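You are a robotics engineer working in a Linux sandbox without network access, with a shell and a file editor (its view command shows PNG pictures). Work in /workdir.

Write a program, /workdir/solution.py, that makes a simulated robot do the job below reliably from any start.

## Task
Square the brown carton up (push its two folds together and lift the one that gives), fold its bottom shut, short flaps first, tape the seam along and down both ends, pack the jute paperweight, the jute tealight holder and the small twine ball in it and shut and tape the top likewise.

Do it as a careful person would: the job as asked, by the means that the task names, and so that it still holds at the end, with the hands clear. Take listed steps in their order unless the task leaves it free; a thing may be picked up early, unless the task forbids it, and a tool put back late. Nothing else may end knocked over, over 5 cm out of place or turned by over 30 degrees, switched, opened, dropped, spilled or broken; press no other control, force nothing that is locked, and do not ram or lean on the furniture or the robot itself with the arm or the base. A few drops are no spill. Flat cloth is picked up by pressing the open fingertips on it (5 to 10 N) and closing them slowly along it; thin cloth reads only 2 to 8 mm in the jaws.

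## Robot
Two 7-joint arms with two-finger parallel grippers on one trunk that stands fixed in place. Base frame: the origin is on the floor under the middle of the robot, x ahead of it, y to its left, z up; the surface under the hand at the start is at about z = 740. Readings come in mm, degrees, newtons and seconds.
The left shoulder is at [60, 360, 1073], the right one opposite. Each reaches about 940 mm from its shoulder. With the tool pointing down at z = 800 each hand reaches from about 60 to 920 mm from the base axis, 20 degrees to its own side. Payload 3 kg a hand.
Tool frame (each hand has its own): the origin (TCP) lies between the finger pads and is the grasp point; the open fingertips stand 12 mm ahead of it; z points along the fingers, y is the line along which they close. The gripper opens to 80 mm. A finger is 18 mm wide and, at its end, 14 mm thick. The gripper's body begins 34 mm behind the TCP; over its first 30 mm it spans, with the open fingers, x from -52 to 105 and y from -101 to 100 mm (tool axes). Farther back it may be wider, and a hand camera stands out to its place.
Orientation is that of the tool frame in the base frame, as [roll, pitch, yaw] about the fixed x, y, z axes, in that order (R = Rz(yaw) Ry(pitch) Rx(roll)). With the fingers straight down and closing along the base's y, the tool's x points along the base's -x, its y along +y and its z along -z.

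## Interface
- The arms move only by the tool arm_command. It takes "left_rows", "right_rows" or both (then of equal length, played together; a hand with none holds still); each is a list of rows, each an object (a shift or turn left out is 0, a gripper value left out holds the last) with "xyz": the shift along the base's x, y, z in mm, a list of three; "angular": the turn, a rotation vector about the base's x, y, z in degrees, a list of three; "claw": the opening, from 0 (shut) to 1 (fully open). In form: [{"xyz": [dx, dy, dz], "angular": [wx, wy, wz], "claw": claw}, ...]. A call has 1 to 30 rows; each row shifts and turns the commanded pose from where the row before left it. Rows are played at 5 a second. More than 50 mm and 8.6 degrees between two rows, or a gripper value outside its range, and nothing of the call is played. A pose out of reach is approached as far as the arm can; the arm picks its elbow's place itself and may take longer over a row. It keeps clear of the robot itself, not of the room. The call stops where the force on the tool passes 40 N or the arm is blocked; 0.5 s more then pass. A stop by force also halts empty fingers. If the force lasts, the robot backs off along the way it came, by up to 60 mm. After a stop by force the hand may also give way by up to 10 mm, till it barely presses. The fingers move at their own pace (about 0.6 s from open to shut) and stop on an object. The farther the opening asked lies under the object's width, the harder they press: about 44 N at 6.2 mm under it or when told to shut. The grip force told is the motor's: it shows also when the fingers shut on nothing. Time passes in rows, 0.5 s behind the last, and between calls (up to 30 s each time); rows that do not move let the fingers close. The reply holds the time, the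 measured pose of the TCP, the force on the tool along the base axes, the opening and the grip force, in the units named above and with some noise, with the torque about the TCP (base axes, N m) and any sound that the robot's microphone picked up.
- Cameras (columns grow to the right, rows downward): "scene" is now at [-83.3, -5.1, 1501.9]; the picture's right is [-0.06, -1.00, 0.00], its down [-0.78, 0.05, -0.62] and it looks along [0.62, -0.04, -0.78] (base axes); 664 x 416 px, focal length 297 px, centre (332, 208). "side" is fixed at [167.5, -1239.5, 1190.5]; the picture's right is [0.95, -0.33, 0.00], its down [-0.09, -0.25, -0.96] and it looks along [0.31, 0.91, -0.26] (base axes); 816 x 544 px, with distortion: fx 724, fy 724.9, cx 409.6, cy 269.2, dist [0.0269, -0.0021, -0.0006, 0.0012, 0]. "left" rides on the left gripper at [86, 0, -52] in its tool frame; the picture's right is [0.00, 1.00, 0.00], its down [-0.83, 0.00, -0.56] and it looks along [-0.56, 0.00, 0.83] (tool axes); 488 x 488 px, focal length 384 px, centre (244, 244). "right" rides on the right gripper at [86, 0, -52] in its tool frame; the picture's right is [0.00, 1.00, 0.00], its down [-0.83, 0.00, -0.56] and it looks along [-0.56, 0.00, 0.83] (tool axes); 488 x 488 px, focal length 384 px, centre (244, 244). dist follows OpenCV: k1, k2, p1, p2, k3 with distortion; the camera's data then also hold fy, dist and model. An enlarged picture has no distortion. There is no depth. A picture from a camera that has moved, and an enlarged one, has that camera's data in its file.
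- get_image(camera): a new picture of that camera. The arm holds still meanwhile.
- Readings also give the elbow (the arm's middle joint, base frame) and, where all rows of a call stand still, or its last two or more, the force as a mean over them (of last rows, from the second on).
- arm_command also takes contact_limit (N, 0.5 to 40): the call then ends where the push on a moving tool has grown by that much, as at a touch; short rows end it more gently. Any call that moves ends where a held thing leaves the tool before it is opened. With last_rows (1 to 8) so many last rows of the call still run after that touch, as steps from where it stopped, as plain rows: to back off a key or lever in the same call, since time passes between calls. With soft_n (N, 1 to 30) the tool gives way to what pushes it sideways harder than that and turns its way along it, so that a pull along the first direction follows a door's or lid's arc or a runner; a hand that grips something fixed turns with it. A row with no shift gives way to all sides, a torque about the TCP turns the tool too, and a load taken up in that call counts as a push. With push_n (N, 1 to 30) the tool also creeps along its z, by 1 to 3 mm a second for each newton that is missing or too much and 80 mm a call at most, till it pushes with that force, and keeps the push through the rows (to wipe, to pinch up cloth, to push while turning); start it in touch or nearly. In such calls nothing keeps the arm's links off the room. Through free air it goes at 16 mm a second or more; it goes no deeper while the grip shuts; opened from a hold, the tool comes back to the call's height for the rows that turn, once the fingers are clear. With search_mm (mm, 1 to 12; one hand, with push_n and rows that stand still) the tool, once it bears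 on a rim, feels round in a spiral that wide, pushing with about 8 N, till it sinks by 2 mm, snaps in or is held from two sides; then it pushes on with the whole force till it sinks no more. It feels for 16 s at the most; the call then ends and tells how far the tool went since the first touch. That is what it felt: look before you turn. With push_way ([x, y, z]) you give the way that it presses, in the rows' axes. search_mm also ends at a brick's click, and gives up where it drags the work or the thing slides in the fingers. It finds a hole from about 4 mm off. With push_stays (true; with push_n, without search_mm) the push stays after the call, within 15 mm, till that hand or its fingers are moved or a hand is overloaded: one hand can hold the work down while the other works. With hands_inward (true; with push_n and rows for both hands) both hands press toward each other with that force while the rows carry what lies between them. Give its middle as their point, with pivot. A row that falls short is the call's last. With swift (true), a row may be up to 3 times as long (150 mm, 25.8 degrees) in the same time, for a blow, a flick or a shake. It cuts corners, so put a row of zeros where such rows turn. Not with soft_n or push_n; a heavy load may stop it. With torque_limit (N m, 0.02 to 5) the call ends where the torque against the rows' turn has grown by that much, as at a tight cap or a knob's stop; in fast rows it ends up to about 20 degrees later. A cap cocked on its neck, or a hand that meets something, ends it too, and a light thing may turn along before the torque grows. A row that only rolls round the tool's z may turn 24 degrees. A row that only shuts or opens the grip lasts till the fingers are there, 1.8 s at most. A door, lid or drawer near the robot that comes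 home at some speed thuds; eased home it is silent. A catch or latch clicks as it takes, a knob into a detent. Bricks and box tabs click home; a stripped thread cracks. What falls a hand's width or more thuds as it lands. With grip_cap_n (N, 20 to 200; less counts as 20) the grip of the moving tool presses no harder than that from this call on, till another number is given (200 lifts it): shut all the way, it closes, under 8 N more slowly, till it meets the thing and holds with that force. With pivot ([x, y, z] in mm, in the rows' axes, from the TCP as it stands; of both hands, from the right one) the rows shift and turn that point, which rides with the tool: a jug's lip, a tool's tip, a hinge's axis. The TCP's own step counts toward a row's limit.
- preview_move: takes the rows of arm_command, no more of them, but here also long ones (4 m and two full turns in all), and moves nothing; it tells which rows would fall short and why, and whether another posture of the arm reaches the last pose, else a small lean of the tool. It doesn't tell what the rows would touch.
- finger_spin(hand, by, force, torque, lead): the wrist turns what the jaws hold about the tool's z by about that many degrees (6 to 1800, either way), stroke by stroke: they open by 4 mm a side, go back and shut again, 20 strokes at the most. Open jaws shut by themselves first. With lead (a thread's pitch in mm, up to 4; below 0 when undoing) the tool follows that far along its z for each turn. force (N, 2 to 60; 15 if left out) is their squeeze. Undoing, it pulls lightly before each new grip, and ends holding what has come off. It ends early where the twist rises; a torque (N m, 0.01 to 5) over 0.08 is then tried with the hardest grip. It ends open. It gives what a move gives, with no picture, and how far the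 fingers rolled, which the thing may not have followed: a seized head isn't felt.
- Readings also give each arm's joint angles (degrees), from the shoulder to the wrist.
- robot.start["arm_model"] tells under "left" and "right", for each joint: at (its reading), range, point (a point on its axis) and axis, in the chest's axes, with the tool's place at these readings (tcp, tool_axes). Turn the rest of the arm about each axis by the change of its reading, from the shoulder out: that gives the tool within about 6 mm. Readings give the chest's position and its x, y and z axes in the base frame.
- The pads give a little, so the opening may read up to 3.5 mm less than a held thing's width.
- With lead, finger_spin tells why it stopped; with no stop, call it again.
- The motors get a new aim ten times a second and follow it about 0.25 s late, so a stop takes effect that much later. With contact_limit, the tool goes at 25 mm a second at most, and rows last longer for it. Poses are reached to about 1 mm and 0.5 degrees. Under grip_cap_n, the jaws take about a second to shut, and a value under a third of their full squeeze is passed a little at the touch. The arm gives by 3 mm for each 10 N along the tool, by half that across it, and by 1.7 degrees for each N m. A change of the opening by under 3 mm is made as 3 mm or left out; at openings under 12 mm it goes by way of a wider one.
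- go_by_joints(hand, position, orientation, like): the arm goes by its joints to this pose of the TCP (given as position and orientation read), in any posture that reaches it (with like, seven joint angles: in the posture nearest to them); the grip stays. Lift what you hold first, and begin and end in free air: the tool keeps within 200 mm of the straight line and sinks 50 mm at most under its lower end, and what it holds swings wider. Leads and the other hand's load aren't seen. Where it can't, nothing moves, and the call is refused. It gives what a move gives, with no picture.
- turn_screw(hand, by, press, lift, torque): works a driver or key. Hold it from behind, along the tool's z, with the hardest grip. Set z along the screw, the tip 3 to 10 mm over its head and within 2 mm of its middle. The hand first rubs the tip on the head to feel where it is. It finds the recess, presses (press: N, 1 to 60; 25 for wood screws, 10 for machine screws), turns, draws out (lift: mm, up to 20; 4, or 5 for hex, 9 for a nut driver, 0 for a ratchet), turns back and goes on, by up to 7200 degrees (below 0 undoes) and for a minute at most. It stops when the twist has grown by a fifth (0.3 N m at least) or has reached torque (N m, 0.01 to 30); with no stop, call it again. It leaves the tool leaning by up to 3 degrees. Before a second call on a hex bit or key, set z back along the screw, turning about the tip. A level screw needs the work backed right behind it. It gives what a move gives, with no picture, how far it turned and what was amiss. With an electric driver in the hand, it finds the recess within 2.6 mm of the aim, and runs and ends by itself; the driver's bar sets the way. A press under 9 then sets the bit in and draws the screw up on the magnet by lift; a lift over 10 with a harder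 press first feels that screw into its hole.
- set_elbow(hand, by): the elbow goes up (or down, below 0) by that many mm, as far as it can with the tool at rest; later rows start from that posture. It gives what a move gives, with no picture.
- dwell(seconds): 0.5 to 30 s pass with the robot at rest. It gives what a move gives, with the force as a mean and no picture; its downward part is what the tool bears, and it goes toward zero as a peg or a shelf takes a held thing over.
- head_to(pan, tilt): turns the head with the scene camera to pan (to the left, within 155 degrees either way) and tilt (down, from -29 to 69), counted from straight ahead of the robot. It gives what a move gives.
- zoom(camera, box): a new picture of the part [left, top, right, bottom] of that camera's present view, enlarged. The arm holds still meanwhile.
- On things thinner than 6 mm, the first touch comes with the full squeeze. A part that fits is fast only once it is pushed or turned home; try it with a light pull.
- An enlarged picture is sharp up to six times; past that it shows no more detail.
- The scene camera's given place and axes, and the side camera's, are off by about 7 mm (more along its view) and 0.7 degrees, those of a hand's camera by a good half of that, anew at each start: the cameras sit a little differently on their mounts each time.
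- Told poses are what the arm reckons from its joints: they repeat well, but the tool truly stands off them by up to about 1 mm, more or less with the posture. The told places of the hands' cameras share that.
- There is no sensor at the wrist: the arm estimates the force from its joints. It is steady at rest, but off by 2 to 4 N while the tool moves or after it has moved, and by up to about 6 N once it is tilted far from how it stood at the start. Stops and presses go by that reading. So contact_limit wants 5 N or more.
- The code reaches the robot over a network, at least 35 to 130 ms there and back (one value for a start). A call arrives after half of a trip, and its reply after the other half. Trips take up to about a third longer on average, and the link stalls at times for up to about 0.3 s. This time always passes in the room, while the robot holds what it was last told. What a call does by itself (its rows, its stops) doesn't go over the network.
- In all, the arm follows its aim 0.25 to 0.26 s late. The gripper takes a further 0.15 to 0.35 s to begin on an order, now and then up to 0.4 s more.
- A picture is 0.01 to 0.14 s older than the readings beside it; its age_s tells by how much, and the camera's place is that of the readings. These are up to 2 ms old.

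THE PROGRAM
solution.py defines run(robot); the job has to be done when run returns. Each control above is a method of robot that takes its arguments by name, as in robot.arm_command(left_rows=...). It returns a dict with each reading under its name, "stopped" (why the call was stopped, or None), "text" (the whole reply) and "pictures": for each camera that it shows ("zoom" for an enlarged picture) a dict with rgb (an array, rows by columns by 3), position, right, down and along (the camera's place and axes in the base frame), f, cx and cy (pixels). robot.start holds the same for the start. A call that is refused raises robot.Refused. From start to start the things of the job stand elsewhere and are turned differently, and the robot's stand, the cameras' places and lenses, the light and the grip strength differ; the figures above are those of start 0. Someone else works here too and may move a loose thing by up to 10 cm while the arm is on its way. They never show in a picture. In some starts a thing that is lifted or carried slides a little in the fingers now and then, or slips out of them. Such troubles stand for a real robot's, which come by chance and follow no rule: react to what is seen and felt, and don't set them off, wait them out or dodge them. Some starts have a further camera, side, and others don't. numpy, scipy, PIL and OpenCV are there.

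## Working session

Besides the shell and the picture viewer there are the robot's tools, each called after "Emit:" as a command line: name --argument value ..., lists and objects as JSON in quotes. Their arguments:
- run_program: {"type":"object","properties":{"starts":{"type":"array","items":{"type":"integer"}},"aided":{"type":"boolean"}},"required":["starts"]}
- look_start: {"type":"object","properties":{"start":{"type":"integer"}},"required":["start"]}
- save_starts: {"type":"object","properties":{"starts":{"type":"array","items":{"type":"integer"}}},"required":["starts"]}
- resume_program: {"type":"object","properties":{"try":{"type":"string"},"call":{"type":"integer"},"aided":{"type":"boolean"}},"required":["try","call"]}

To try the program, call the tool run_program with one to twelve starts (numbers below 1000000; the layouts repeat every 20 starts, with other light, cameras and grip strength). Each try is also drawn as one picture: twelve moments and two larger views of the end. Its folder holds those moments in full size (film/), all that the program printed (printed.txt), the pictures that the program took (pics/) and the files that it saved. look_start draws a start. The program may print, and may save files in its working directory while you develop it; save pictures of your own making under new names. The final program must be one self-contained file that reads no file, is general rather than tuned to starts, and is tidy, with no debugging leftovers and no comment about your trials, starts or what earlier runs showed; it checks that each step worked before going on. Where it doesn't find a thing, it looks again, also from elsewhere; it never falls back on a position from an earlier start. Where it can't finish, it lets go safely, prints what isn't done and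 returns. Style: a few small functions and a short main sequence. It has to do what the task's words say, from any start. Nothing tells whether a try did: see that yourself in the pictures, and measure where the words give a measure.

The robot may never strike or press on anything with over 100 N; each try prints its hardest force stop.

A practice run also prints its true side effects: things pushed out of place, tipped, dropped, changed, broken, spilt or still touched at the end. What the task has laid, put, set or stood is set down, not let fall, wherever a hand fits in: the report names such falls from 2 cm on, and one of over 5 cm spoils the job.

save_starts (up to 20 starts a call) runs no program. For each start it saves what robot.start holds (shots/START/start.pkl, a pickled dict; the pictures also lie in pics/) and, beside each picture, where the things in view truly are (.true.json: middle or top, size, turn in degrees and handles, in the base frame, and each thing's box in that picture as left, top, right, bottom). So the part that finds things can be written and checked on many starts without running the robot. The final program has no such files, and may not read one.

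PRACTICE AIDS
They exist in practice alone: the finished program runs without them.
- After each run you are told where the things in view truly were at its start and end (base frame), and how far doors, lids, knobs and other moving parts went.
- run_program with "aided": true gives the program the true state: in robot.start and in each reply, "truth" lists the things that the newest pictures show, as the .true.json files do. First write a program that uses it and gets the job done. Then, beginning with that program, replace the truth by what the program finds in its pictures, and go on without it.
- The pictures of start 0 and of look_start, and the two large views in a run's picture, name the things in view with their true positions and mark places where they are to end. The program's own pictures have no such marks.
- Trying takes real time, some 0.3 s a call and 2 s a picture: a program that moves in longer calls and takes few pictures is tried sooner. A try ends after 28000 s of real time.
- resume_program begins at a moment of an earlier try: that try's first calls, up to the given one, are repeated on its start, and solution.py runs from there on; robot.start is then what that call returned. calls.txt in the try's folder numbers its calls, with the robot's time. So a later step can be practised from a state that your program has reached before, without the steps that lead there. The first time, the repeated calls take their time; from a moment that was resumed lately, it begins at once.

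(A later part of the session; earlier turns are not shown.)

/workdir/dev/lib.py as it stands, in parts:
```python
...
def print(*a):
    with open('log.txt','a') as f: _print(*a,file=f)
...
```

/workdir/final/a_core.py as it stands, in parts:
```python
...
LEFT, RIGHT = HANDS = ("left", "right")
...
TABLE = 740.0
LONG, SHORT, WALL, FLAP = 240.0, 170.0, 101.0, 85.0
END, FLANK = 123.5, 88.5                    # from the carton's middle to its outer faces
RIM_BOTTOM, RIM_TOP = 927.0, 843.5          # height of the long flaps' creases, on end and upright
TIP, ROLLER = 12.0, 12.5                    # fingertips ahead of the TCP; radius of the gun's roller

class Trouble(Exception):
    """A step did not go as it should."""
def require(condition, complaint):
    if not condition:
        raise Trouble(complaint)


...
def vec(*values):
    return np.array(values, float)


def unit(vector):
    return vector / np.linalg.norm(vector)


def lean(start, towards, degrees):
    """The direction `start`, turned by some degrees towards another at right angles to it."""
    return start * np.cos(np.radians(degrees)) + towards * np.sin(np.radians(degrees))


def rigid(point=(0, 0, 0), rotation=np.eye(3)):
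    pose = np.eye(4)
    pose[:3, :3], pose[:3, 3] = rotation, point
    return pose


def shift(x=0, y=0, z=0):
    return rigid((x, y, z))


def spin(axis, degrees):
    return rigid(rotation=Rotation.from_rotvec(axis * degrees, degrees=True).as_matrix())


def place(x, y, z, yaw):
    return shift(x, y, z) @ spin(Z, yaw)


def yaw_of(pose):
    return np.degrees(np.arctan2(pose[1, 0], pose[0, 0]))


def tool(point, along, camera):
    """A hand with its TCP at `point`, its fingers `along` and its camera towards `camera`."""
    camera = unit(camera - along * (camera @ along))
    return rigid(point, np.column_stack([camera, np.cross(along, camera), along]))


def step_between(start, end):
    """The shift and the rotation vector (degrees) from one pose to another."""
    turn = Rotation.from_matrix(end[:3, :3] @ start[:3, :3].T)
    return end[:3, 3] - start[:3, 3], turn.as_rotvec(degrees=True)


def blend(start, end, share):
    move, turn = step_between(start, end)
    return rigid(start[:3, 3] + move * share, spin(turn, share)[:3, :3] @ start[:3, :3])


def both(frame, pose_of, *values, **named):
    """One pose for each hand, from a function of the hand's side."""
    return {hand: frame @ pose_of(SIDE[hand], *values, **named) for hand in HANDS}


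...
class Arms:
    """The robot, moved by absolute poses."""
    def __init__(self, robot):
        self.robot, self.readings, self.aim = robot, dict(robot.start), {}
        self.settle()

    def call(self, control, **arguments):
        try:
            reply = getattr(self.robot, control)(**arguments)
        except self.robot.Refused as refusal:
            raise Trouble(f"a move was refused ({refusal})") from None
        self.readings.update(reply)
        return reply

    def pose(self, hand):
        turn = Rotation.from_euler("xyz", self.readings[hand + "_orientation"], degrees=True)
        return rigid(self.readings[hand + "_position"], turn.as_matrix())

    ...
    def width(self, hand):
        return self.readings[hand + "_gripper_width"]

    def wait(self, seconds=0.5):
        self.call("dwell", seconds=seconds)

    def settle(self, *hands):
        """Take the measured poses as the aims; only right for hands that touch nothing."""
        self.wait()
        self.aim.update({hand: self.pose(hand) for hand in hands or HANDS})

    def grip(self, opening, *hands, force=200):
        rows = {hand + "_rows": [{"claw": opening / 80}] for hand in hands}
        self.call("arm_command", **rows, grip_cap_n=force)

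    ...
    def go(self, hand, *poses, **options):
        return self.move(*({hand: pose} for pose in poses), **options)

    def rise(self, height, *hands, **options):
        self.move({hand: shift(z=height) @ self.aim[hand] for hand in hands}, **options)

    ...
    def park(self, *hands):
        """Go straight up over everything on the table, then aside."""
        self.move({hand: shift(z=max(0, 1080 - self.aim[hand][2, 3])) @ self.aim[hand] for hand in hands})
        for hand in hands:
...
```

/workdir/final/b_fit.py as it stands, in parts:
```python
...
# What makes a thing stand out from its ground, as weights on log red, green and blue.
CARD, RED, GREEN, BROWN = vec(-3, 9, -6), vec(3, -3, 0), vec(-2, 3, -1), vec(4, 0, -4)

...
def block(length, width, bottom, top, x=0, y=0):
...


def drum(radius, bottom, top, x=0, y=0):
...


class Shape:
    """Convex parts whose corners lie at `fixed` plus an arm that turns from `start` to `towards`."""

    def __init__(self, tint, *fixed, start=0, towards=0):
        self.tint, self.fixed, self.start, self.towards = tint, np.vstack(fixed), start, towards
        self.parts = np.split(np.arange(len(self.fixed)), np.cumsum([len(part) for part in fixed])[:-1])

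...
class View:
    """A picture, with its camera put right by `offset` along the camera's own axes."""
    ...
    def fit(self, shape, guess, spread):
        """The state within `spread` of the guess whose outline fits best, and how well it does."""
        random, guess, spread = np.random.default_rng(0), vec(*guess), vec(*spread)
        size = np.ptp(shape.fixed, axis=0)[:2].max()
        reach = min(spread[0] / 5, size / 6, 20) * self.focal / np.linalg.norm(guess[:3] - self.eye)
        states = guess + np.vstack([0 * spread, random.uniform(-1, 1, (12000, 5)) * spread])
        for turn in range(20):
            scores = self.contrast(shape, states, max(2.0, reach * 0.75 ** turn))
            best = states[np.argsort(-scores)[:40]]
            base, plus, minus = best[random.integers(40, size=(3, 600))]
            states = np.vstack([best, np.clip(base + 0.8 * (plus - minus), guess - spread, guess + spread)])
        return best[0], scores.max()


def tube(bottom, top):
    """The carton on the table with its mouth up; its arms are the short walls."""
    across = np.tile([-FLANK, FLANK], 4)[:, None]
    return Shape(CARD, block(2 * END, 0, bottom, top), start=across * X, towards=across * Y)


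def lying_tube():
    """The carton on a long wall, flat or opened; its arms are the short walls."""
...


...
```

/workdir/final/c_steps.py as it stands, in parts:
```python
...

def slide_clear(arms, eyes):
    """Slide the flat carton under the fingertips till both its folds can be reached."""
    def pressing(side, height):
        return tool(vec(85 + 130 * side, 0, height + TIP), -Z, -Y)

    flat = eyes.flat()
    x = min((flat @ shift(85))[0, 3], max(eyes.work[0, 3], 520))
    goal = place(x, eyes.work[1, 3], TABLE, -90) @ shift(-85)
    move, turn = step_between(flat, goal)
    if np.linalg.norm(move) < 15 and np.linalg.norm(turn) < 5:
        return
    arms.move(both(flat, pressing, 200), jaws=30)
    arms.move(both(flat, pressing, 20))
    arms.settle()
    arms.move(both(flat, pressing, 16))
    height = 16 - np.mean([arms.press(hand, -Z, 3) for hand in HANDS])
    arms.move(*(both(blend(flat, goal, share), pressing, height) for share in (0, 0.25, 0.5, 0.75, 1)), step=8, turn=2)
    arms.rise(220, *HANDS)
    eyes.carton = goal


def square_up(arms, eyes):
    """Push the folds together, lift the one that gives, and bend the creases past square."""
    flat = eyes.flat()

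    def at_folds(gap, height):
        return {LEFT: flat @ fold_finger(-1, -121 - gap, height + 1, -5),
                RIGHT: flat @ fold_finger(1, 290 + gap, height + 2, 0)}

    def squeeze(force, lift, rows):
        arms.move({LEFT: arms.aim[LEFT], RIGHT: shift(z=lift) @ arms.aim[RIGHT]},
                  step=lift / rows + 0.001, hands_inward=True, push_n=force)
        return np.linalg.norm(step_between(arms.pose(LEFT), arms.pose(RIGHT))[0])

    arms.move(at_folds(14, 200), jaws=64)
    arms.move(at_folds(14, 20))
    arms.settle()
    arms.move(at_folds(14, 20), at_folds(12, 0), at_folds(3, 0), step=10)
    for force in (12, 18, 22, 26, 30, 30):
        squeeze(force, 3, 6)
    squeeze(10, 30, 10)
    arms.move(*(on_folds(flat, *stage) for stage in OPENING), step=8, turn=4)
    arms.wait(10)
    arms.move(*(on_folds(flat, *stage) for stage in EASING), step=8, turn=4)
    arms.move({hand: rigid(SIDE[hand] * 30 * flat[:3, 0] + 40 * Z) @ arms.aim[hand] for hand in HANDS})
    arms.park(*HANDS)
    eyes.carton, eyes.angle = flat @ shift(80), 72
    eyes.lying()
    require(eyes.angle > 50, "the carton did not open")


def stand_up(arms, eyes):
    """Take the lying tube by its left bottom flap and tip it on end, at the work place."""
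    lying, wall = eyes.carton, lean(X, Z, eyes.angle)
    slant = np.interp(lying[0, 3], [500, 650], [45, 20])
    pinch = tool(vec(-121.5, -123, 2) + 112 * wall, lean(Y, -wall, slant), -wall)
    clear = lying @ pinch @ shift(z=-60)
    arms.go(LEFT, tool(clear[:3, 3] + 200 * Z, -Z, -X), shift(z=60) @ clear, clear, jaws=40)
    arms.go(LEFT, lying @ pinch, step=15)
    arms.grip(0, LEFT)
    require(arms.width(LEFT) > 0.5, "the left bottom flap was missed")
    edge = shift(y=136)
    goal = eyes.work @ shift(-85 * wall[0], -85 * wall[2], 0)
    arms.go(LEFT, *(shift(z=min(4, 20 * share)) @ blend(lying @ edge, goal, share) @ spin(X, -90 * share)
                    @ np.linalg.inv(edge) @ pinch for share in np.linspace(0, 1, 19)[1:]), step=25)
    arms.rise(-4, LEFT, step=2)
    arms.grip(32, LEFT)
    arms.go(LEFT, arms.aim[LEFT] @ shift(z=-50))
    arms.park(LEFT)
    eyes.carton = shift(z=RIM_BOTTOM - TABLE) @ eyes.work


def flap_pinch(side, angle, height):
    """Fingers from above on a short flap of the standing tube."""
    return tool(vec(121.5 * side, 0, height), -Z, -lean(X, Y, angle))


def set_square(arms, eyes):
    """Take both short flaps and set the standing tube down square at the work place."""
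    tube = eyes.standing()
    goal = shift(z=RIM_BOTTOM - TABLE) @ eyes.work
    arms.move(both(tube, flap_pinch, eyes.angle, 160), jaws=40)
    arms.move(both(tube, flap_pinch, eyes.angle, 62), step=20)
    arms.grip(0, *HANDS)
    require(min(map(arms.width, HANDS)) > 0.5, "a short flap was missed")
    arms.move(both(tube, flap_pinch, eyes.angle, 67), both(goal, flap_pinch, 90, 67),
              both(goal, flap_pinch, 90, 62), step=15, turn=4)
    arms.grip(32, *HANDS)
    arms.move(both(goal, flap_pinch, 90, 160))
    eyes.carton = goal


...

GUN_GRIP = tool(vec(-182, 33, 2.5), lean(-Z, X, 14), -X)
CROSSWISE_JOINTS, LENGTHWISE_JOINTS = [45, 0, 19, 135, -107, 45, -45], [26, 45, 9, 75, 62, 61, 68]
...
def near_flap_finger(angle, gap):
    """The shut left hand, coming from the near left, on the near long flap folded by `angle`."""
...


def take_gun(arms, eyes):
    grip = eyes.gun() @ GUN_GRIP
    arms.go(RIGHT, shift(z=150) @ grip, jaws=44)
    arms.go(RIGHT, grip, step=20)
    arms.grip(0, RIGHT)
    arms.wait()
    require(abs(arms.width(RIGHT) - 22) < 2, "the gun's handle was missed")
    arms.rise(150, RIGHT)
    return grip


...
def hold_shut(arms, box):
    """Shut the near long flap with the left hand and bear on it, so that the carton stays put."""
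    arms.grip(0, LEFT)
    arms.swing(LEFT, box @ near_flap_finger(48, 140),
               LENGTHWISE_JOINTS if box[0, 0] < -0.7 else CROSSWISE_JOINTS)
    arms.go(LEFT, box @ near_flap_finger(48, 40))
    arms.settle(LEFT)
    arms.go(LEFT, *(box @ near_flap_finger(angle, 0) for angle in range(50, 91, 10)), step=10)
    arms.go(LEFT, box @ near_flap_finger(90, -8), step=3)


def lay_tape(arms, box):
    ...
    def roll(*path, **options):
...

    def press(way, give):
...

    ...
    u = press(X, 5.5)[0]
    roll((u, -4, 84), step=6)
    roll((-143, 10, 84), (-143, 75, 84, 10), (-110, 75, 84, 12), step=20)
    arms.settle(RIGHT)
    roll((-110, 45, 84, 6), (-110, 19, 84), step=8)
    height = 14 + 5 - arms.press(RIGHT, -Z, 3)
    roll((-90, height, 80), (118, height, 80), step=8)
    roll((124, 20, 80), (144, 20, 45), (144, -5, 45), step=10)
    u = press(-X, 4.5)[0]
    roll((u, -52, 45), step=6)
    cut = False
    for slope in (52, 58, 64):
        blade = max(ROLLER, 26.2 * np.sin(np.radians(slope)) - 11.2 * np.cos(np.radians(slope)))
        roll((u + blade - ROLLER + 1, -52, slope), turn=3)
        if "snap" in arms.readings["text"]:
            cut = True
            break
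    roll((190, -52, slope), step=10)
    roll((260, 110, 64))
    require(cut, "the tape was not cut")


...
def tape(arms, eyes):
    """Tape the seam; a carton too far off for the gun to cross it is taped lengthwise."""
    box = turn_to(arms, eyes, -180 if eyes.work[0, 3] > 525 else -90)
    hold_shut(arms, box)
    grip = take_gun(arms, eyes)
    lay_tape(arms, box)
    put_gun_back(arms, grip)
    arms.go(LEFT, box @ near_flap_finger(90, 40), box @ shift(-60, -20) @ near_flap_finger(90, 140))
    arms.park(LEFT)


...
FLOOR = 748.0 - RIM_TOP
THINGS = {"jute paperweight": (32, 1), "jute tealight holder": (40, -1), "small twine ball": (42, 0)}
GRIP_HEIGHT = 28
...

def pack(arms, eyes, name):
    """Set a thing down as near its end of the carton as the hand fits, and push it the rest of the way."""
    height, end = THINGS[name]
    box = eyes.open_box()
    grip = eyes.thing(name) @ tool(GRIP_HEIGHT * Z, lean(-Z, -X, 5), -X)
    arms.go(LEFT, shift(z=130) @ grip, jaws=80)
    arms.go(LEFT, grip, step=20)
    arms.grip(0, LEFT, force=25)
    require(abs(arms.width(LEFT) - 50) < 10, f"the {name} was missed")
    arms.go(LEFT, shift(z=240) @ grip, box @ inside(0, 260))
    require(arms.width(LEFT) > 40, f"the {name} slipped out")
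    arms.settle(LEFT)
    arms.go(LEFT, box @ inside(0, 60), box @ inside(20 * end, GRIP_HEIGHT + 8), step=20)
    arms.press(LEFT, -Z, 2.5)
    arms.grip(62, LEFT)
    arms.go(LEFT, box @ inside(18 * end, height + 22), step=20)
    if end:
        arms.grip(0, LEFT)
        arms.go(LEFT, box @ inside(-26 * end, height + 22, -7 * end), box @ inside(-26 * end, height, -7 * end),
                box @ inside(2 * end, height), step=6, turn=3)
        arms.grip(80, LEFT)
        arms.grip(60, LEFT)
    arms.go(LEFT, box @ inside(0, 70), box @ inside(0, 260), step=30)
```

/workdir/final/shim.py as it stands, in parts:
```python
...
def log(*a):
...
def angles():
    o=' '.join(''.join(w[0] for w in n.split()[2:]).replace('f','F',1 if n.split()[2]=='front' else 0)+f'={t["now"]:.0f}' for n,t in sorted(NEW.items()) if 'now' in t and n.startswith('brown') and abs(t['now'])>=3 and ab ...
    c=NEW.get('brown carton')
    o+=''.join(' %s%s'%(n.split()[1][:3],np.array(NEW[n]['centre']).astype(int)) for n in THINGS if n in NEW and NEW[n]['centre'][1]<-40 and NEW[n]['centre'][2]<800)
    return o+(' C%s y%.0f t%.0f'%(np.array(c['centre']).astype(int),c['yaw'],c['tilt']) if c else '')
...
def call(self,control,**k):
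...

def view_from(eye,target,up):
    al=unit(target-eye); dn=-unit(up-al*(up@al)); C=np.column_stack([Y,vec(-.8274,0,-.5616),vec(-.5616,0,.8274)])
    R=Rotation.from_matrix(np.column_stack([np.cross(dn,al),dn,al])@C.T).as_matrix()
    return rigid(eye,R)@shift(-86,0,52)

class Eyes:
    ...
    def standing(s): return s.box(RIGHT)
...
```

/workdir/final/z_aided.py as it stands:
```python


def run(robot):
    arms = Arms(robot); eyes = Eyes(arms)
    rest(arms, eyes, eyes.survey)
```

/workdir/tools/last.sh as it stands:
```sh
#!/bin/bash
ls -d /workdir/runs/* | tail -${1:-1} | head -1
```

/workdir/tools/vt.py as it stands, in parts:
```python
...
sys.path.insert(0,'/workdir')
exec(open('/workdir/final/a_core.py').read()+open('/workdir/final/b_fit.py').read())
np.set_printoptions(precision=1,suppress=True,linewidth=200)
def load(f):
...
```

```bash
cd /workdir && python3 - <<'EOF'
s=open('final/b_fit.py').read()
s=s.replace('CARD, RED, GREEN, BROWN = vec(-3, 9, -6), vec(3, -3, 0), vec(-2, 3, -1), vec(4, 0, -4)',
 'CARD, RED, GREEN = vec(-4, 12, -8), vec(3, -3, 0), vec(-2, 3, -1)\nBROWN, JUTE = vec(4, 0, -4), vec(8, -6, -2)')
s=s.replace('''        states = guess + np.vstack([0 * spread, random.uniform(-1, 1, (12000, 5)) * spread])
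''','''        states = guess + random.uniform(-1, 1, (15000, 5)) * spread * np.repeat([0, 0.25, 1], [1, 2999, 12000])[:, None]
''')
s=s.replace('''    def __init__(self, tint, *fixed, start=0, towards=0):
        self.tint, self.fixed, self.start, self.towards = tint, np.vstack(fixed), start, towards
''','''    def __init__(self, name, tint, *fixed, start=0, towards=0):
        self.name, self.tint, self.fixed, self.start, self.towards = name, tint, np.vstack(fixed), start, towards
''')
a=s.index('def tube')
s=s[:a]+'''def lying_tube(name):
    """The carton on a long wall, flat or opened; its arms are the short walls."""
    walls = np.repeat([0, SHORT + 1], 4)[:, None]
    return Shape(name, CARD, block(LONG + 1, WALL + 2 * FLAP, 0, 7), start=walls * X, towards=walls * Z)


def open_tube(rim):
    """The standing carton with its upper flaps up; its arms are the short walls."""
    walls = np.tile([-FLANK, FLANK], 4)[:, None]
    return Shape("open carton", CARD, block(2 * END, 0, TABLE - rim, FLAP - 1), start=walls * X, towards=walls * Y)


def folded_box(rim):
    """The standing carton with its upper flaps folded in; its arms are the long flaps."""
    creases, still = block(LONG, 2 * FLANK, 0, 0)[:4], np.zeros((8, 3))
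    return Shape("folded carton", CARD, np.vstack([block(2 * END, 2 * FLANK, TABLE - rim, 1), creases]),
                 start=np.vstack([still, [FLAP * Z] * 4]), towards=np.vstack([still, -creases * Y * FLAP / FLANK]))


FLAT, LYING = lying_tube("flat carton"), lying_tube("opened carton")
GUN = Shape("tape gun", RED, block(128, 22, -14, 14, -232, 33), drum(37, 27, 27, -105.3, 60))
BOARD = Shape("board", -BROWN, block(150, 300, 0, 9))
TABLE_TOP = Shape("table", BROWN, block(900, 900, 0, 0, 450))
PAPERWEIGHT = Shape("jute paperweight", JUTE, block(99, 53, 3, 30))
HOLDER = Shape("jute tealight holder", JUTE, drum(27, 2, 39))
BALL = Shape("small twine ball", GREEN, np.vstack([drum(27, 15, 27), drum(17, 3, 39)]))
'''
open('final/b_fit.py','w').write(s)

open('final/b_eyes.py','w').write('''

# ---------------------------------------------------------------- finding things

HAND_CAMERA = rigid((86, 0, -52), np.column_stack([Y, lean(-X, -Z, 34), lean(Z, -X, 34)]))
GOOD_FIT = 0.33


def state_of(pose, angle=0):
    return vec(*pose[:3, 3], yaw_of(pose), angle)


def top_of(shape, state):
    corners = shape.corners(state[None])[0]
    return vec(*(corners.min(axis=0) + corners.max(axis=0))[:2] / 2, corners[:, 2].max())


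class Eyes:
    """Finds things with the cameras, and keeps where they were last seen or put."""

    def __init__(self, arms):
        self.arms, self.offsets = arms, {camera: (0, 0, 0) for camera in HANDS + ("scene",)}
        self.carton = self.gun_home = self.board = self.flat_place = self.work = None
        self.angle, self.things = 2, {}

    def view(self, camera):
        return View(self.arms.call("get_image", camera=camera)["pictures"][camera], self.offsets[camera])

    def look(self, hand, target, distance, tilt=12, bearing=0):
        """A hand's picture of a point, from the robot's side of it or `bearing` degrees left of that."""
        back = lean(-X, Y, bearing)
        up, down = lean(Z, back, tilt), lean(-back, Z, tilt)
        camera = rigid(target + distance * up, np.column_stack([np.cross(up, down), down, -up]))
        self.arms.go(hand, camera @ np.linalg.inv(HAND_CAMERA), jaws=80)
        self.arms.wait()
        return self.view(hand)

    def search(self, shape, guess, turn, bend=0):
        """Look for a thing all round a guess with the head's camera."""
        for pan in (0, 25, -25):
            self.arms.call("head_to", pan=pan, tilt=52)
            state, score = self.view("scene").fit(shape, guess, (280, 280, 0, turn, bend))
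            if score > GOOD_FIT:
                return state
        raise Trouble(f"the {shape.name} was not found")

    def find(self, hand, shape, pose, angle=0, turn=25, bend=0, **viewpoint):
        """The pose and the angle of a thing, from a hand's picture that has it in the middle."""
        guess = state_of(pose, angle)
        for _ in range(4):
            view = self.look(hand, top_of(shape, guess), **viewpoint)
            state, score = view.fit(shape, guess, (110, 110, 5, turn, bend))
            state[2] = guess[2]
            if score < GOOD_FIT:
                self.arms.park(hand)
                state = self.search(shape, guess, turn, bend)
            elif np.linalg.norm(state[:2] - guess[:2]) < 35:
                return place(*state[:4]), state[4]
            guess = state
        raise Trouble(f"the {shape.name} could not be made out")

    def calibrate(self, hand, shape, pose, angle=0):
        """Learn how a hand's camera sits on its mount from three views of a thing of known height."""
        guess, self.offsets[hand] = state_of(pose, angle), (0, 0, 0)
        views = [self.look(hand, top_of(shape, guess), 400, bearing=bearing) for bearing in (-45, 0, 45)]
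        seen = np.concatenate([view.fit(shape, guess, (45, 45, 18, 8, 0))[0][:3] - guess[2] * Z for view in views])
        effects = np.vstack([np.column_stack([-view.axes.T, X, Y]) for view in views])
        answer = np.linalg.lstsq(effects, seen, rcond=None)[0]
        require(abs(effects @ answer - seen).max() < 4, f"the {hand} camera's views did not agree")
        self.offsets[hand] = answer[:3]
        self.arms.park(hand)
        return place(*answer[3:], *guess[2:4])

    def survey(self):
        """Find the carton, the gun and the board, and choose the places to work at."""
        self.arms.park(*HANDS)
        self.carton, self.gun_home, board = (place(*self.search(shape, guess, turn)[:4]) for shape, guess, turn in (
            (FLAT, (560, -120, TABLE, -90, 2), 45), (GUN, (700, -600, GUN_HEIGHT, 0, 0), 45),
            (BOARD, (580, 230, TABLE, 0, 0), 90)))
        self.board = self.calibrate(LEFT, BOARD, board)
        self.board = self.find(LEFT, BOARD, self.board, distance=400)[0]
        self.arms.park(LEFT)
        self.carton = self.calibrate(RIGHT, FLAT, self.carton, 2)
        self.things = dict.fromkeys((PAPERWEIGHT, HOLDER, BALL), self.board @ shift(z=9))
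        self.gun_home = self.gun()
        middle = (self.carton @ shift(85))[:3, 3]
        view = self.look(RIGHT, middle - 100 * X, 480)
        edge = view.fit(TABLE_TOP, (*middle - 160 * X, 0, 0), (140, 0, 0, 0, 0))[0][0]
        x = max(edge + 100, 385)
        x += 35 * (x > CROSSWISE_REACH)
        self.work = place(x, np.mean(self.gap(x)), TABLE, -90)
        choices = np.arange(max(edge + 45, 370), max(edge + 50, min(middle[0], 540)) + 1, 5)
        x = max(choices, key=lambda x: min(np.ptp(self.gap(x)), 510) + x / 10)
        self.flat_place = place(x, np.mean(self.gap(x)) + 5, TABLE, -90) @ shift(-85)

    def gap(self, x):
        """How far to the right and to the left the table is free for the hands, at this distance."""
        gun = np.vstack([drum(53, 0, 0, -105.3, 60), np.linspace((-298, 44, 0), (12, 20, 0), 30)])
        corners = BOARD.fixed[[0, 1, 3, 2]]
        board = np.vstack(np.linspace(corners, np.roll(corners, 1, axis=0), 60))
        gun, board = (points @ pose[:3, :3].T + pose[:3, 3] for points, pose in ((gun, self.gun_home), (board, self.board)))
        right = max(gun[:, 1] - 3 * np.maximum(0, abs(gun[:, 0] - x) - 105))
        left = min(board[:, 1] + 3 * np.maximum(0, abs(board[:, 0] - x) - 55))
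        return max(right, gun[:, 1].max() - 30), min(left, board[:, 1].min() + 100)

    def flat(self):
        self.carton = self.find(RIGHT, FLAT, self.carton, 2, distance=420)[0]
        return self.carton

    def lying(self):
        self.carton, self.angle = self.find(LEFT, LYING, self.carton, self.angle, bend=30,
                                            distance=380, tilt=30, bearing=60)
        return self.carton

    def open_box(self, hand=LEFT, bend=6):
        self.carton, self.angle = self.find(hand, open_tube(self.carton[2, 3]), self.carton, self.angle,
                                            bend=bend, distance=320)
        return self.carton

    def shut_box(self):
        self.carton = self.find(LEFT, folded_box(self.carton[2, 3]), self.carton, 70, bend=20, distance=340)[0]
        return self.carton

    def gun(self):
        return self.find(RIGHT, GUN, self.gun_home, distance=330)[0]

    def thing(self, shape):
        self.things[shape] = self.find(LEFT, shape, self.things[shape], turn=90 * (shape is PAPERWEIGHT),
                                       distance=280, tilt=20)[0]
        return self.things[shape]
''')

s=open('final/a_core.py').read()
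s=s.replace('''TIP, ROLLER = 12.0, 12.5 ''','''GUN_HEIGHT = TABLE + 30.5                   # of the roller's middle when the gun lies on the table
CROSSWISE_REACH = 525.0                     # the farthest carton that the gun can cross from left to right
TIP, ROLLER = 12.0, 12.5 ''')
open('final/a_core.py','w').write(s)

s=open('final/c_steps.py').read()
a=s.index('def slide_clear'); b=s.index('def square_up')
s=s[:a]+'''def slide_clear(arms, eyes):
    """Slide the flat carton under the fingertips till both its folds can be reached."""
    def pressing(side, height):
        return tool(vec(10 + 100 * side, 0, height + TIP), -Z, side * X)

    for _ in range(4):
        flat, goal = eyes.flat(), eyes.flat_place
        move, turn = step_between(flat @ shift(85), goal @ shift(85))
        if abs(move[0]) < 12 and abs(move[1]) < 4 and abs(turn[2]) < 3:
            return
        arms.move(both(flat, pressing, 260), jaws=60)
        arms.move(both(flat, pressing, 60))
        arms.move(both(flat, pressing, 20), contact_limit=12)
        arms.settle()
        for hand in HANDS:
            arms.press(hand, -Z, 3)
        path = [blend(flat, goal, share) @ np.linalg.inv(flat) for share in np.linspace(0, 1, 7)[1:]]
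        arms.move(*({hand: moved @ arms.aim[hand] for hand in HANDS} for moved in path), step=8, turn=2)
        arms.rise(60, *HANDS)
        arms.park(LEFT)
        arms.rise(240, RIGHT)
        eyes.carton = goal
    raise Trouble("the flat carton did not slide clear")


'''+s[b:]
s=s.replace('''    flat = eyes.flat()

    def at_folds''','''    flat = eyes.carton

    def at_folds''')
s=s.replace('''        return np.linalg.norm(step_between(arms.pose(LEFT), arms.pose(RIGHT))[0])
''','')
s=s.replace('''    arms.move(at_folds(14, 200), jaws=64)
    arms.move(at_folds(14, 20))
    arms.settle()
    arms.move(at_folds(14, 20), at_folds(12, 0), at_folds(3, 0), step=10)
''','''    arms.move(at_folds(7, 240), jaws=64)
    arms.move(at_folds(7, 70))
    arms.settle()
    require(not arms.move(at_folds(7, 0), contact_limit=10), "something was in the way at the folds")
''')
s=s.replace('squeeze(10, 30, 10)','squeeze(20, 30, 10)')
s=s.replace('''    arms.park(*HANDS)
    eyes.carton, eyes.angle = flat @ shift(80), 72''','''    arms.park(RIGHT, LEFT)
    eyes.carton, eyes.angle = flat @ shift(75), 72''')
a=s.index('def stand_up'); b=s.index('def flap_pinch')
s=s[:a]+'''def stand_up(arms, eyes):
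    """Take the lying tube by its left bottom flap and tip it on end, at the work place."""
    lying, wall = eyes.lying(), lean(X, Z, eyes.angle)
    slant = np.interp(max(lying[0, 3], eyes.work[0, 3]), [480, 620], [45, 25])
    pinch = tool(vec(-121.5, -123, 2) + np.interp(slant, [25, 45], [90, 65]) * wall, lean(Y, -wall, slant), -wall)
    clear = lying @ pinch @ shift(z=-60)
    arms.go(LEFT, shift(z=200) @ clear, jaws=40)
    arms.go(LEFT, clear)
    require(not arms.go(LEFT, lying @ pinch, contact_limit=8), "the hand met the carton")
    arms.grip(0, LEFT)
    require(arms.width(LEFT) > 0.5, "the left bottom flap was missed")
    edge = shift(y=136)
    goal = eyes.work @ shift(-85 * wall[0], -85 * wall[2], 0)
    arms.go(LEFT, *(shift(z=18 * share) @ blend(lying @ edge, goal, share) @ spin(X, -90 * share)
                    @ np.linalg.inv(edge) @ pinch for share in np.linspace(0, 1, 19)[1:]), step=25)
    arms.settle(LEFT)
    arms.rise(-10, LEFT, step=3)
    arms.press(LEFT, -Z, 1.5)
    arms.grip(32, LEFT)
    arms.go(LEFT, arms.aim[LEFT] @ shift(z=-50))
    arms.park(LEFT)
    eyes.carton = shift(z=RIM_BOTTOM - TABLE) @ eyes.work


'''+s[b:]
s=s.replace('tube = eyes.standing()','tube = eyes.open_box(RIGHT, bend=30)')
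s=s.replace('''    arms.move(both(goal, flap_pinch, 90, 160))
    eyes.carton = goal''','''    arms.move(both(goal, flap_pinch, 90, 160))
    arms.park(RIGHT)
    eyes.carton, eyes.angle = goal, 90''')
s=s.replace('lean(-Z, X, 14), -X)','lean(-Z, X, 19.5), -X)')
s=s.replace('''    arms.go(LEFT, box @ near_flap_finger(90, -8), step=3)
''','''    arms.press(LEFT, -Z, 5)
''')
s=s.replace('-180 if eyes.work[0, 3] > 525 else -90','-180 if eyes.work[0, 3] > CROSSWISE_REACH else -90')
s=s.replace('''THINGS = {"jute paperweight": (32, 1), "jute tealight holder": (40, -1), "small twine ball": (42, 0)}''','''THINGS = {PAPERWEIGHT: (32, 1), HOLDER: (40, -1), BALL: (42, 0)}''')
s=s.replace('def pack(arms, eyes, name):','def pack(arms, eyes, thing):').replace('THINGS[name]','THINGS[thing]').replace('eyes.thing(name)','eyes.thing(thing)').replace('{name}','{thing.name}')
s=s.replace('''    arms.go(LEFT, grip, step=20)
    arms.grip(0, LEFT, force=25)''','''    require(not arms.go(LEFT, grip, contact_limit=10), f"the hand met something beside the {thing.name}")
    arms.grip(0, LEFT, force=25)''')
s=s.replace('''    arms.go(RIGHT, grip, step=20)
    arms.grip(0, RIGHT)''','''    arms.go(RIGHT, shift(z=80) @ grip)
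    require(not arms.go(RIGHT, shift(z=4) @ grip, contact_limit=10), "the hand met the gun")
    arms.go(RIGHT, grip)
    arms.grip(0, RIGHT)''')
# one cut check over everything heard on the last wall
a=s.index('    u = press(-X, 4.5)[0]'); b=s.index('    roll((190, -52, slope)')
s=s[:a]+'''    arms.heard = ""
    u = press(-X, 4.5)[0]
    roll((u, -52, 45), step=6)
    slope = 45
    while "snap" not in arms.heard and slope < 64:
        slope += 6.5
        blade = max(ROLLER, 26.2 * np.sin(np.radians(slope)) - 11.2 * np.cos(np.radians(slope)))
        roll((u + blade - ROLLER + 1, -52, slope), turn=3)
'''+s[b:]
s=s.replace('require(cut, "the tape was not cut")','require("snap" in arms.heard, "the tape was not cut")')
open('final/c_steps.py','w').write(s)

s=open('final/a_core.py').read()
s=s.replace('self.robot, self.readings, self.aim = robot, dict(robot.start), {}','self.robot, self.readings, self.aim, self.heard = robot, dict(robot.start), {}, ""')
s=s.replace('''        self.readings.update(reply)
''','''        self.readings.update(reply)
        self.heard += reply["text"].partition("heard:")[2].partition("\\n")[0]
''')
open('final/a_core.py','w').write(s)
EOF
python3 - <<'EOF'
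s=open('/workdir/final/shim.py').read()
a=s.index('def view_from'); 
s=s[:a].replace("for n in THINGS if n in NEW","for n in (t.name for t in THINGS) if n in NEW")+'''
def true_state(shape,state):
    n=shape.name; c=NEW.get('brown carton'); rw=NEW.get('brown carton right wall') or NEW.get('brown carton left wall')
    if n=='flat carton' and 'brown carton back wall' in NEW:
        t=NEW['brown carton back wall']; V=-unit(vec(*t['axis'][:2],0)); return state_of(place(*t['centre'][:2],TABLE,np.degrees(np.arctan2(-V[0],V[1])))@shift(-170),2)
    if n=='opened carton' and c and rw: return vec(*c['centre'][:2],TABLE,c['yaw'],rw['now'])
    if n in('open carton','folded carton') and c and rw:
        return state_of(place(*c['centre'][:2],state[2],c['yaw'])@rigid(lean(X,Y,rw['now'])*(87 if state[2]>900 else -87)),rw['now'] if n[0]=='o' else state[4])
    if n=='tape gun' and 'red tape gun' in NEW:
        g=NEW['red tape gun']; return state_of(place(*g['centre'][:2],GUN_HEIGHT,g['yaw'])@shift(140.5,-50))
    t=NEW.get({'board':'project board'}.get(n,n))
    if t: return vec(*t['centre'][:2],state[2],t['yaw'] if n in('board','jute paperweight') else state[3],0)
_fit=View.fit
def fit(self,shape,guess,spread):
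    st,sc=_fit(self,shape,guess,spread); t=true_state(shape,vec(*guess)); e=''
    if t is not None:
        e=st-t; e[3]=(e[3]+90)%180-90
    log('   fit',shape.name,'%.2f'%sc,st.round(),'err',e)
    with open('fits.txt','a') as f: print(COUNT[0],repr(shape.name),list(map(float,guess)),list(map(float,spread)),st.tolist(),None if t is None else t.tolist(),self.eye.tolist(),sep='|',file=f)
    return st,sc
View.fit=fit
def keep(eyes):
    import pickle; pickle.dump({k:(v if k!='things' else {s.name:p for s,p in v.items()}) for k,v in vars(eyes).items() if k!='arms'},open('eyes_%d.pkl'%COUNT[0],'wb'))
def resumed(robot,path):
    import pickle; arms=Arms(robot); eyes=Eyes(arms); d=pickle.loads(path); vars(eyes).update(d); eyes.things={s:d['things'][s.name] for s in THINGS}
    return arms,eyes
STEPS=[lambda a,e:e.survey(),slide_clear,square_up,stand_up,set_square,shut,tape,turn_over]+[lambda a,e,n=n:pack(a,e,n) for n in THINGS]+[shut,tape]
def rest(arms,eyes,begin=0,end=99):
    for i,st in list(enumerate(STEPS))[begin:end]:
        log('== step',i,'at call',COUNT[0]); keep(eyes)
        try: st(arms,eyes)
        except Trouble as t:
            log('TROUBLE',i, t); print('TROUBLE',i, t); return
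        if i==0: log('   offsets',eyes.offsets[LEFT],eyes.offsets[RIGHT],'work',eyes.work[:2,3],'flat',(eyes.flat_place@shift(85))[:2,3],'span %.0f'%np.ptp(eyes.gap(eyes.flat_place[0,3])))
    log('== end at call',COUNT[0]); keep(eyes)
'''
open('/workdir/final/shim.py','w').write(s)
open('/workdir/final/z_aided.py','w').write('''

def run(robot):
    arms = Arms(robot); eyes = Eyes(arms)
    rest(arms, eyes)
''')
EOF
cat > final/b.sh <<'EOF'
#!/bin/bash
# practice build: b.sh [main file]
cd /workdir/final; ./mk.sh a_core.py b_fit.py b_eyes.py c_steps.py shim.py ${1:-z_aided.py}
EOF
chmod +x final/b.sh; final/b.sh; python3 -c "import solution"
grep -n "heard" runs/046_start1/*.txt | head -3
```

```text
(no output)
```

Emit:
run_program --starts '[1]' --aided true

```text
start 1: the program ran to its end; ended at 761 s after 383 calls; force stops 0; side effects: none; picture: runs/049_start1/film.png
truly, at the start (base frame, mm): jute paperweight middle [431.0, 269.0, 765.0], turned -32.0 degrees; brown carton inside top [375.0, -90.0, 828.0], turned -90.0 degrees; jute tealight holder middle [378.0, 184.0, 769.0], turned -32.0 degrees; small twine ball middle [483.0, 354.0, 770.0], turned -32.0 degrees; carton leaflet middle [715.0, -145.0, 873.0], turned -90.0 degrees; brown carton back top flap middle [514.0, -260.0, 752.0], turned to 0.0 degrees (shut 90.0, open 0.0); brown carton front top flap middle [514.0, -90.0, 742.0], turned to 0.0 degrees (shut 90.0, open 0.0); brown carton left top flap middle [510.0, -55.0, 749.0], turned to 0.0 degrees (shut 90.0, open 0.0); brown carton back wall middle [420.0, -260.0, 752.0], turned to 178.0 degrees (shut 90.0, open 0.0); project board middle [431.0, 269.0, 744.0], turned -32.0 degrees; brown carton left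 wall middle [420.0, -55.0, 749.0], turned to 2.0 degrees (shut 90.0, open 0.0); red tape gun middle [450.0, -479.0, 769.0], turned 0.0 degrees; brown carton back bottom flap middle [326.0, -260.0, 752.0], turned to 0.0 degrees (shut 90.0, open 0.0); brown carton front bottom flap middle [326.0, -90.0, 742.0], turned to 0.0 degrees (shut 90.0, open 0.0); brown carton left bottom flap middle [330.0, -55.0, 749.0], turned to 0.0 degrees (shut 90.0, open 0.0)
truly, at the end (base frame, mm): brown carton middle [476.0, -183.0, 792.0], turned -91.0 degrees; jute paperweight middle [413.0, -260.0, 763.0], turned -2.0 degrees; brown carton inside top [389.0, -181.0, 748.0], turned -91.0 degrees; jute tealight holder middle [415.0, -97.0, 767.0], turned -3.0 degrees; small twine ball middle [408.0, -183.0, 764.0], turned -1.0 degrees; red tape gun middle [452.0, -482.0, 769.0], turned 0.0 degrees; brown carton right wall middle [386.0, -303.0, 792.0], turned to 89.6 degrees (shut 90.0, open 0.0); brown carton right top flap middle [387.0, -260.0, 839.0], turned to 90.0 degrees (shut 90.0, open 0.0); lining kit tray middle [560.0, 758.0, 758.0], turned -90.0 degrees
truly, parts that move: brown carton back top flap turns from 90 (shut) to 0 (open) degrees: 0 at the start, -1.2 to 90.3 on the way, 90.3 at the end; brown carton front top flap turns from 90 (shut) to 0 (open) degrees: 0 at the start, -0.2 to 90.3 on the way, 90.2 at the end; brown carton left top flap turns from 90 (shut) to 0 (open) degrees: 0 at the start, -0.5 to 124.2 on the way, 90 at the end; brown carton back wall turns from 90 (shut) to 0 (open) degrees: 178 at the start, 52.7 to 178 on the way, 90.4 at the end; brown carton left wall turns from 90 (shut) to 0 (open) degrees: 2 at the start, 2 to 127.3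 on the way, 89.6 at the end; brown carton back bottom flap turns from 90 (shut) to 0 (open) degrees: 0 at the start, -0.1 to 90.3 on the way, 90 at the end; brown carton front bottom flap turns from 90 (shut) to 0 (open) degrees: 0 at the start, -0.7 to 90.3 on the way, 90 at the end; brown carton left bottom flap turns from 90 (shut) to 0 (open) degrees: 0 at the start, -0.1 to 122.2 on the way, 89.7 at the end
```

```bash
cd /workdir && d=$(tools/last.sh); grep -v "^[0-9]" $d/log.txt | grep -v pressed | sed 's/  */ /g; s/\. / /g' | cut -c1-140; tail -5 $d/log.txt | cut -c1-200; cat $d/printed.txt | tail
```

```text
== step 0 at call 1
 fit flat carton 0.67 [426 -92 740 -91 2.] err 
 fit tape gun 0.92 [ 593 -528 770 -0 0.] err [ 2.7 0.8 0 -0.3 0 ]
 fit board 0.79 [444 266 740 -33 0.] err 
 fit board 0.82 [433 271 744 -32 0.] err [2.3 2.4 4.4 0.1 0 ]
 fit board 0.82 [434 269 745 -32 0.] err [3.1 0.4 4.7 0.2 0 ]
 fit board 0.81 [433 268 745 -32 0.] err [ 2.4 -1.5 4.5 0.1 0 ]
 fit board 0.82 [431 269 740 -32 0.] err [ 0.3 0.2 -0.3 0.2 0 ]
 fit flat carton 0.64 [422 -83 748 -90 2.] err [ 2.2 6.9 7.6 -0.3 0 ]
 fit flat carton 0.64 [425 -86 747 -90 2.] err [ 4.5 4.1 6.6 -0.4 0 ]
 fit flat carton 0.58 [425 -89 746 -90 2.] err [ 4.8 0.6 5.9 -0.4 0 ]
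 fit tape gun 0.83 [ 591 -530 766 -0 0.] err [ 0.8 -1.2 -5 -0.1 0 ]
 fit table 0.13 [ 223 -173 740 0 0.] err 
 offsets [-0.1 -3.6 3.9] [-1.9 -5.7 5.6] work [ 385 -157.9] flat [ 415 -152.9] span 520
== step 1 at call 43
 fit flat carton 0.64 [420 -87 740 -90 2.] err [-0.2 2.6 -0.4 -0.3 0 ]
 fit flat carton 0.64 [417 -71 740 -90 2.] err [-0.4 1.3 -0.2 -0.4 0 ]
== step 2 at call 67
 fit opened carton 0.53 [ 414 -187 745 -91 77.] err [-1.7 3.4 5 -0.8 0.2]
 fit opened carton 0.52 [ 414 -186 743 -90 76.] err [-2.2 3.9 3.3 -0.3 -0.5]
== step 3 at call 92
 fit opened carton 0.54 [ 413 -186 743 -90 77.] err [-2.6 4 3.1 0.3 0.4]
== step 4 at call 106
 fit open carton 0.68 [ 408 -157 923 -82 70.] err [ 1.1 -0.4 -4.3 -0.1 0.5]
== step 5 at call 117
 fit open carton 0.62 [ 386 -158 930 -90 89.] err [ 1.5 0.1 3.2 0.2 -0.4]
== step 6 at call 148
 fit folded carton 0.54 [ 386 -152 929 -91 85.] err [-0.1 -0.3 1.6 -0.5 14.6]
 fit tape gun 0.84 [ 591 -530 766 -0 0.] err 
== step 7 at call 205
 fit folded carton 0.66 [ 387 -152 928 -90 86.] err [ 0.1 -0.4 1 -0.5 16.1]
== step 8 at call 219
 fit open carton 0.71 [ 388 -158 844 -90 90.] err [ 2.5 -2.1 0.9 -0.3 0.9]
 fit jute paperweight 0.75 [429 269 754 -32 0.] err [-1.7 0.2 5 0.1 0 ]
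== step 9 at call 243
 fit open carton 0.71 [ 388 -179 846 -92 90.] err [ 1.4 -1.6 2.1 -0.5 0.9]
 fit jute tealight holder 0.83 [377 185 754 -32 0.] err [-0.6 1 5 0 0 ]
 fit jute tealight holder 0.85 [377 184 754 -32 0.] err [-1.1 0.1 5 0 0 ]
== step 10 at call 271
 fit open carton 0.71 [ 389 -181 846 -92 90.] err [ 2 -3.2 2.6 0.3 1.1]
 fit small twine ball 0.49 [488 357 744 -32 0.] err [ 4.6 2.8 -5 0 0 ]
 fit small twine ball 0.51 [486 354 744 -32 0.] err [ 2.6 -0 -5 0 0 ]
== step 11 at call 296
 fit open carton 0.71 [ 389 -182 846 -92 90.] err [ 1.9 -3.6 2.3 0.2 1 ]
== step 12 at call 327
 fit folded carton 0.55 [ 390 -181 844 -92 85.] err [ 0.7 -0.1 0.1 -0.5 14.8]
 fit tape gun 0.84 [ 591 -533 766 -1 0.] err 
== end at call 383
380 put_gun_back:666 go_ R[350 -600 1080] F[1 0 0] w43.9 | pap[413 -260 763] tea[415 -97 767] twi[408 -183 764] C[476 -183 792] y-91 t90
381 tape:746 arm L[313 -86 998] F[4 -1 -1] w0.0 | pap[413 -260 763] tea[415 -97 767] twi[408 -183 764] C[476 -183 792] y-91 t90
382 tape:747 arm L[313 -87 1080] F[2 2 -2] w0.0 | pap[413 -260 763] tea[415 -97 767] twi[408 -183 764] C[476 -183 792] y-91 t90
383 tape:747 go_ L[350 600 1080] F[2 0 0] w0.0 | pap[413 -260 763] tea[415 -97 767] twi[408 -183 764] C[476 -183 792] y-91 t90
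== end at call 383
```

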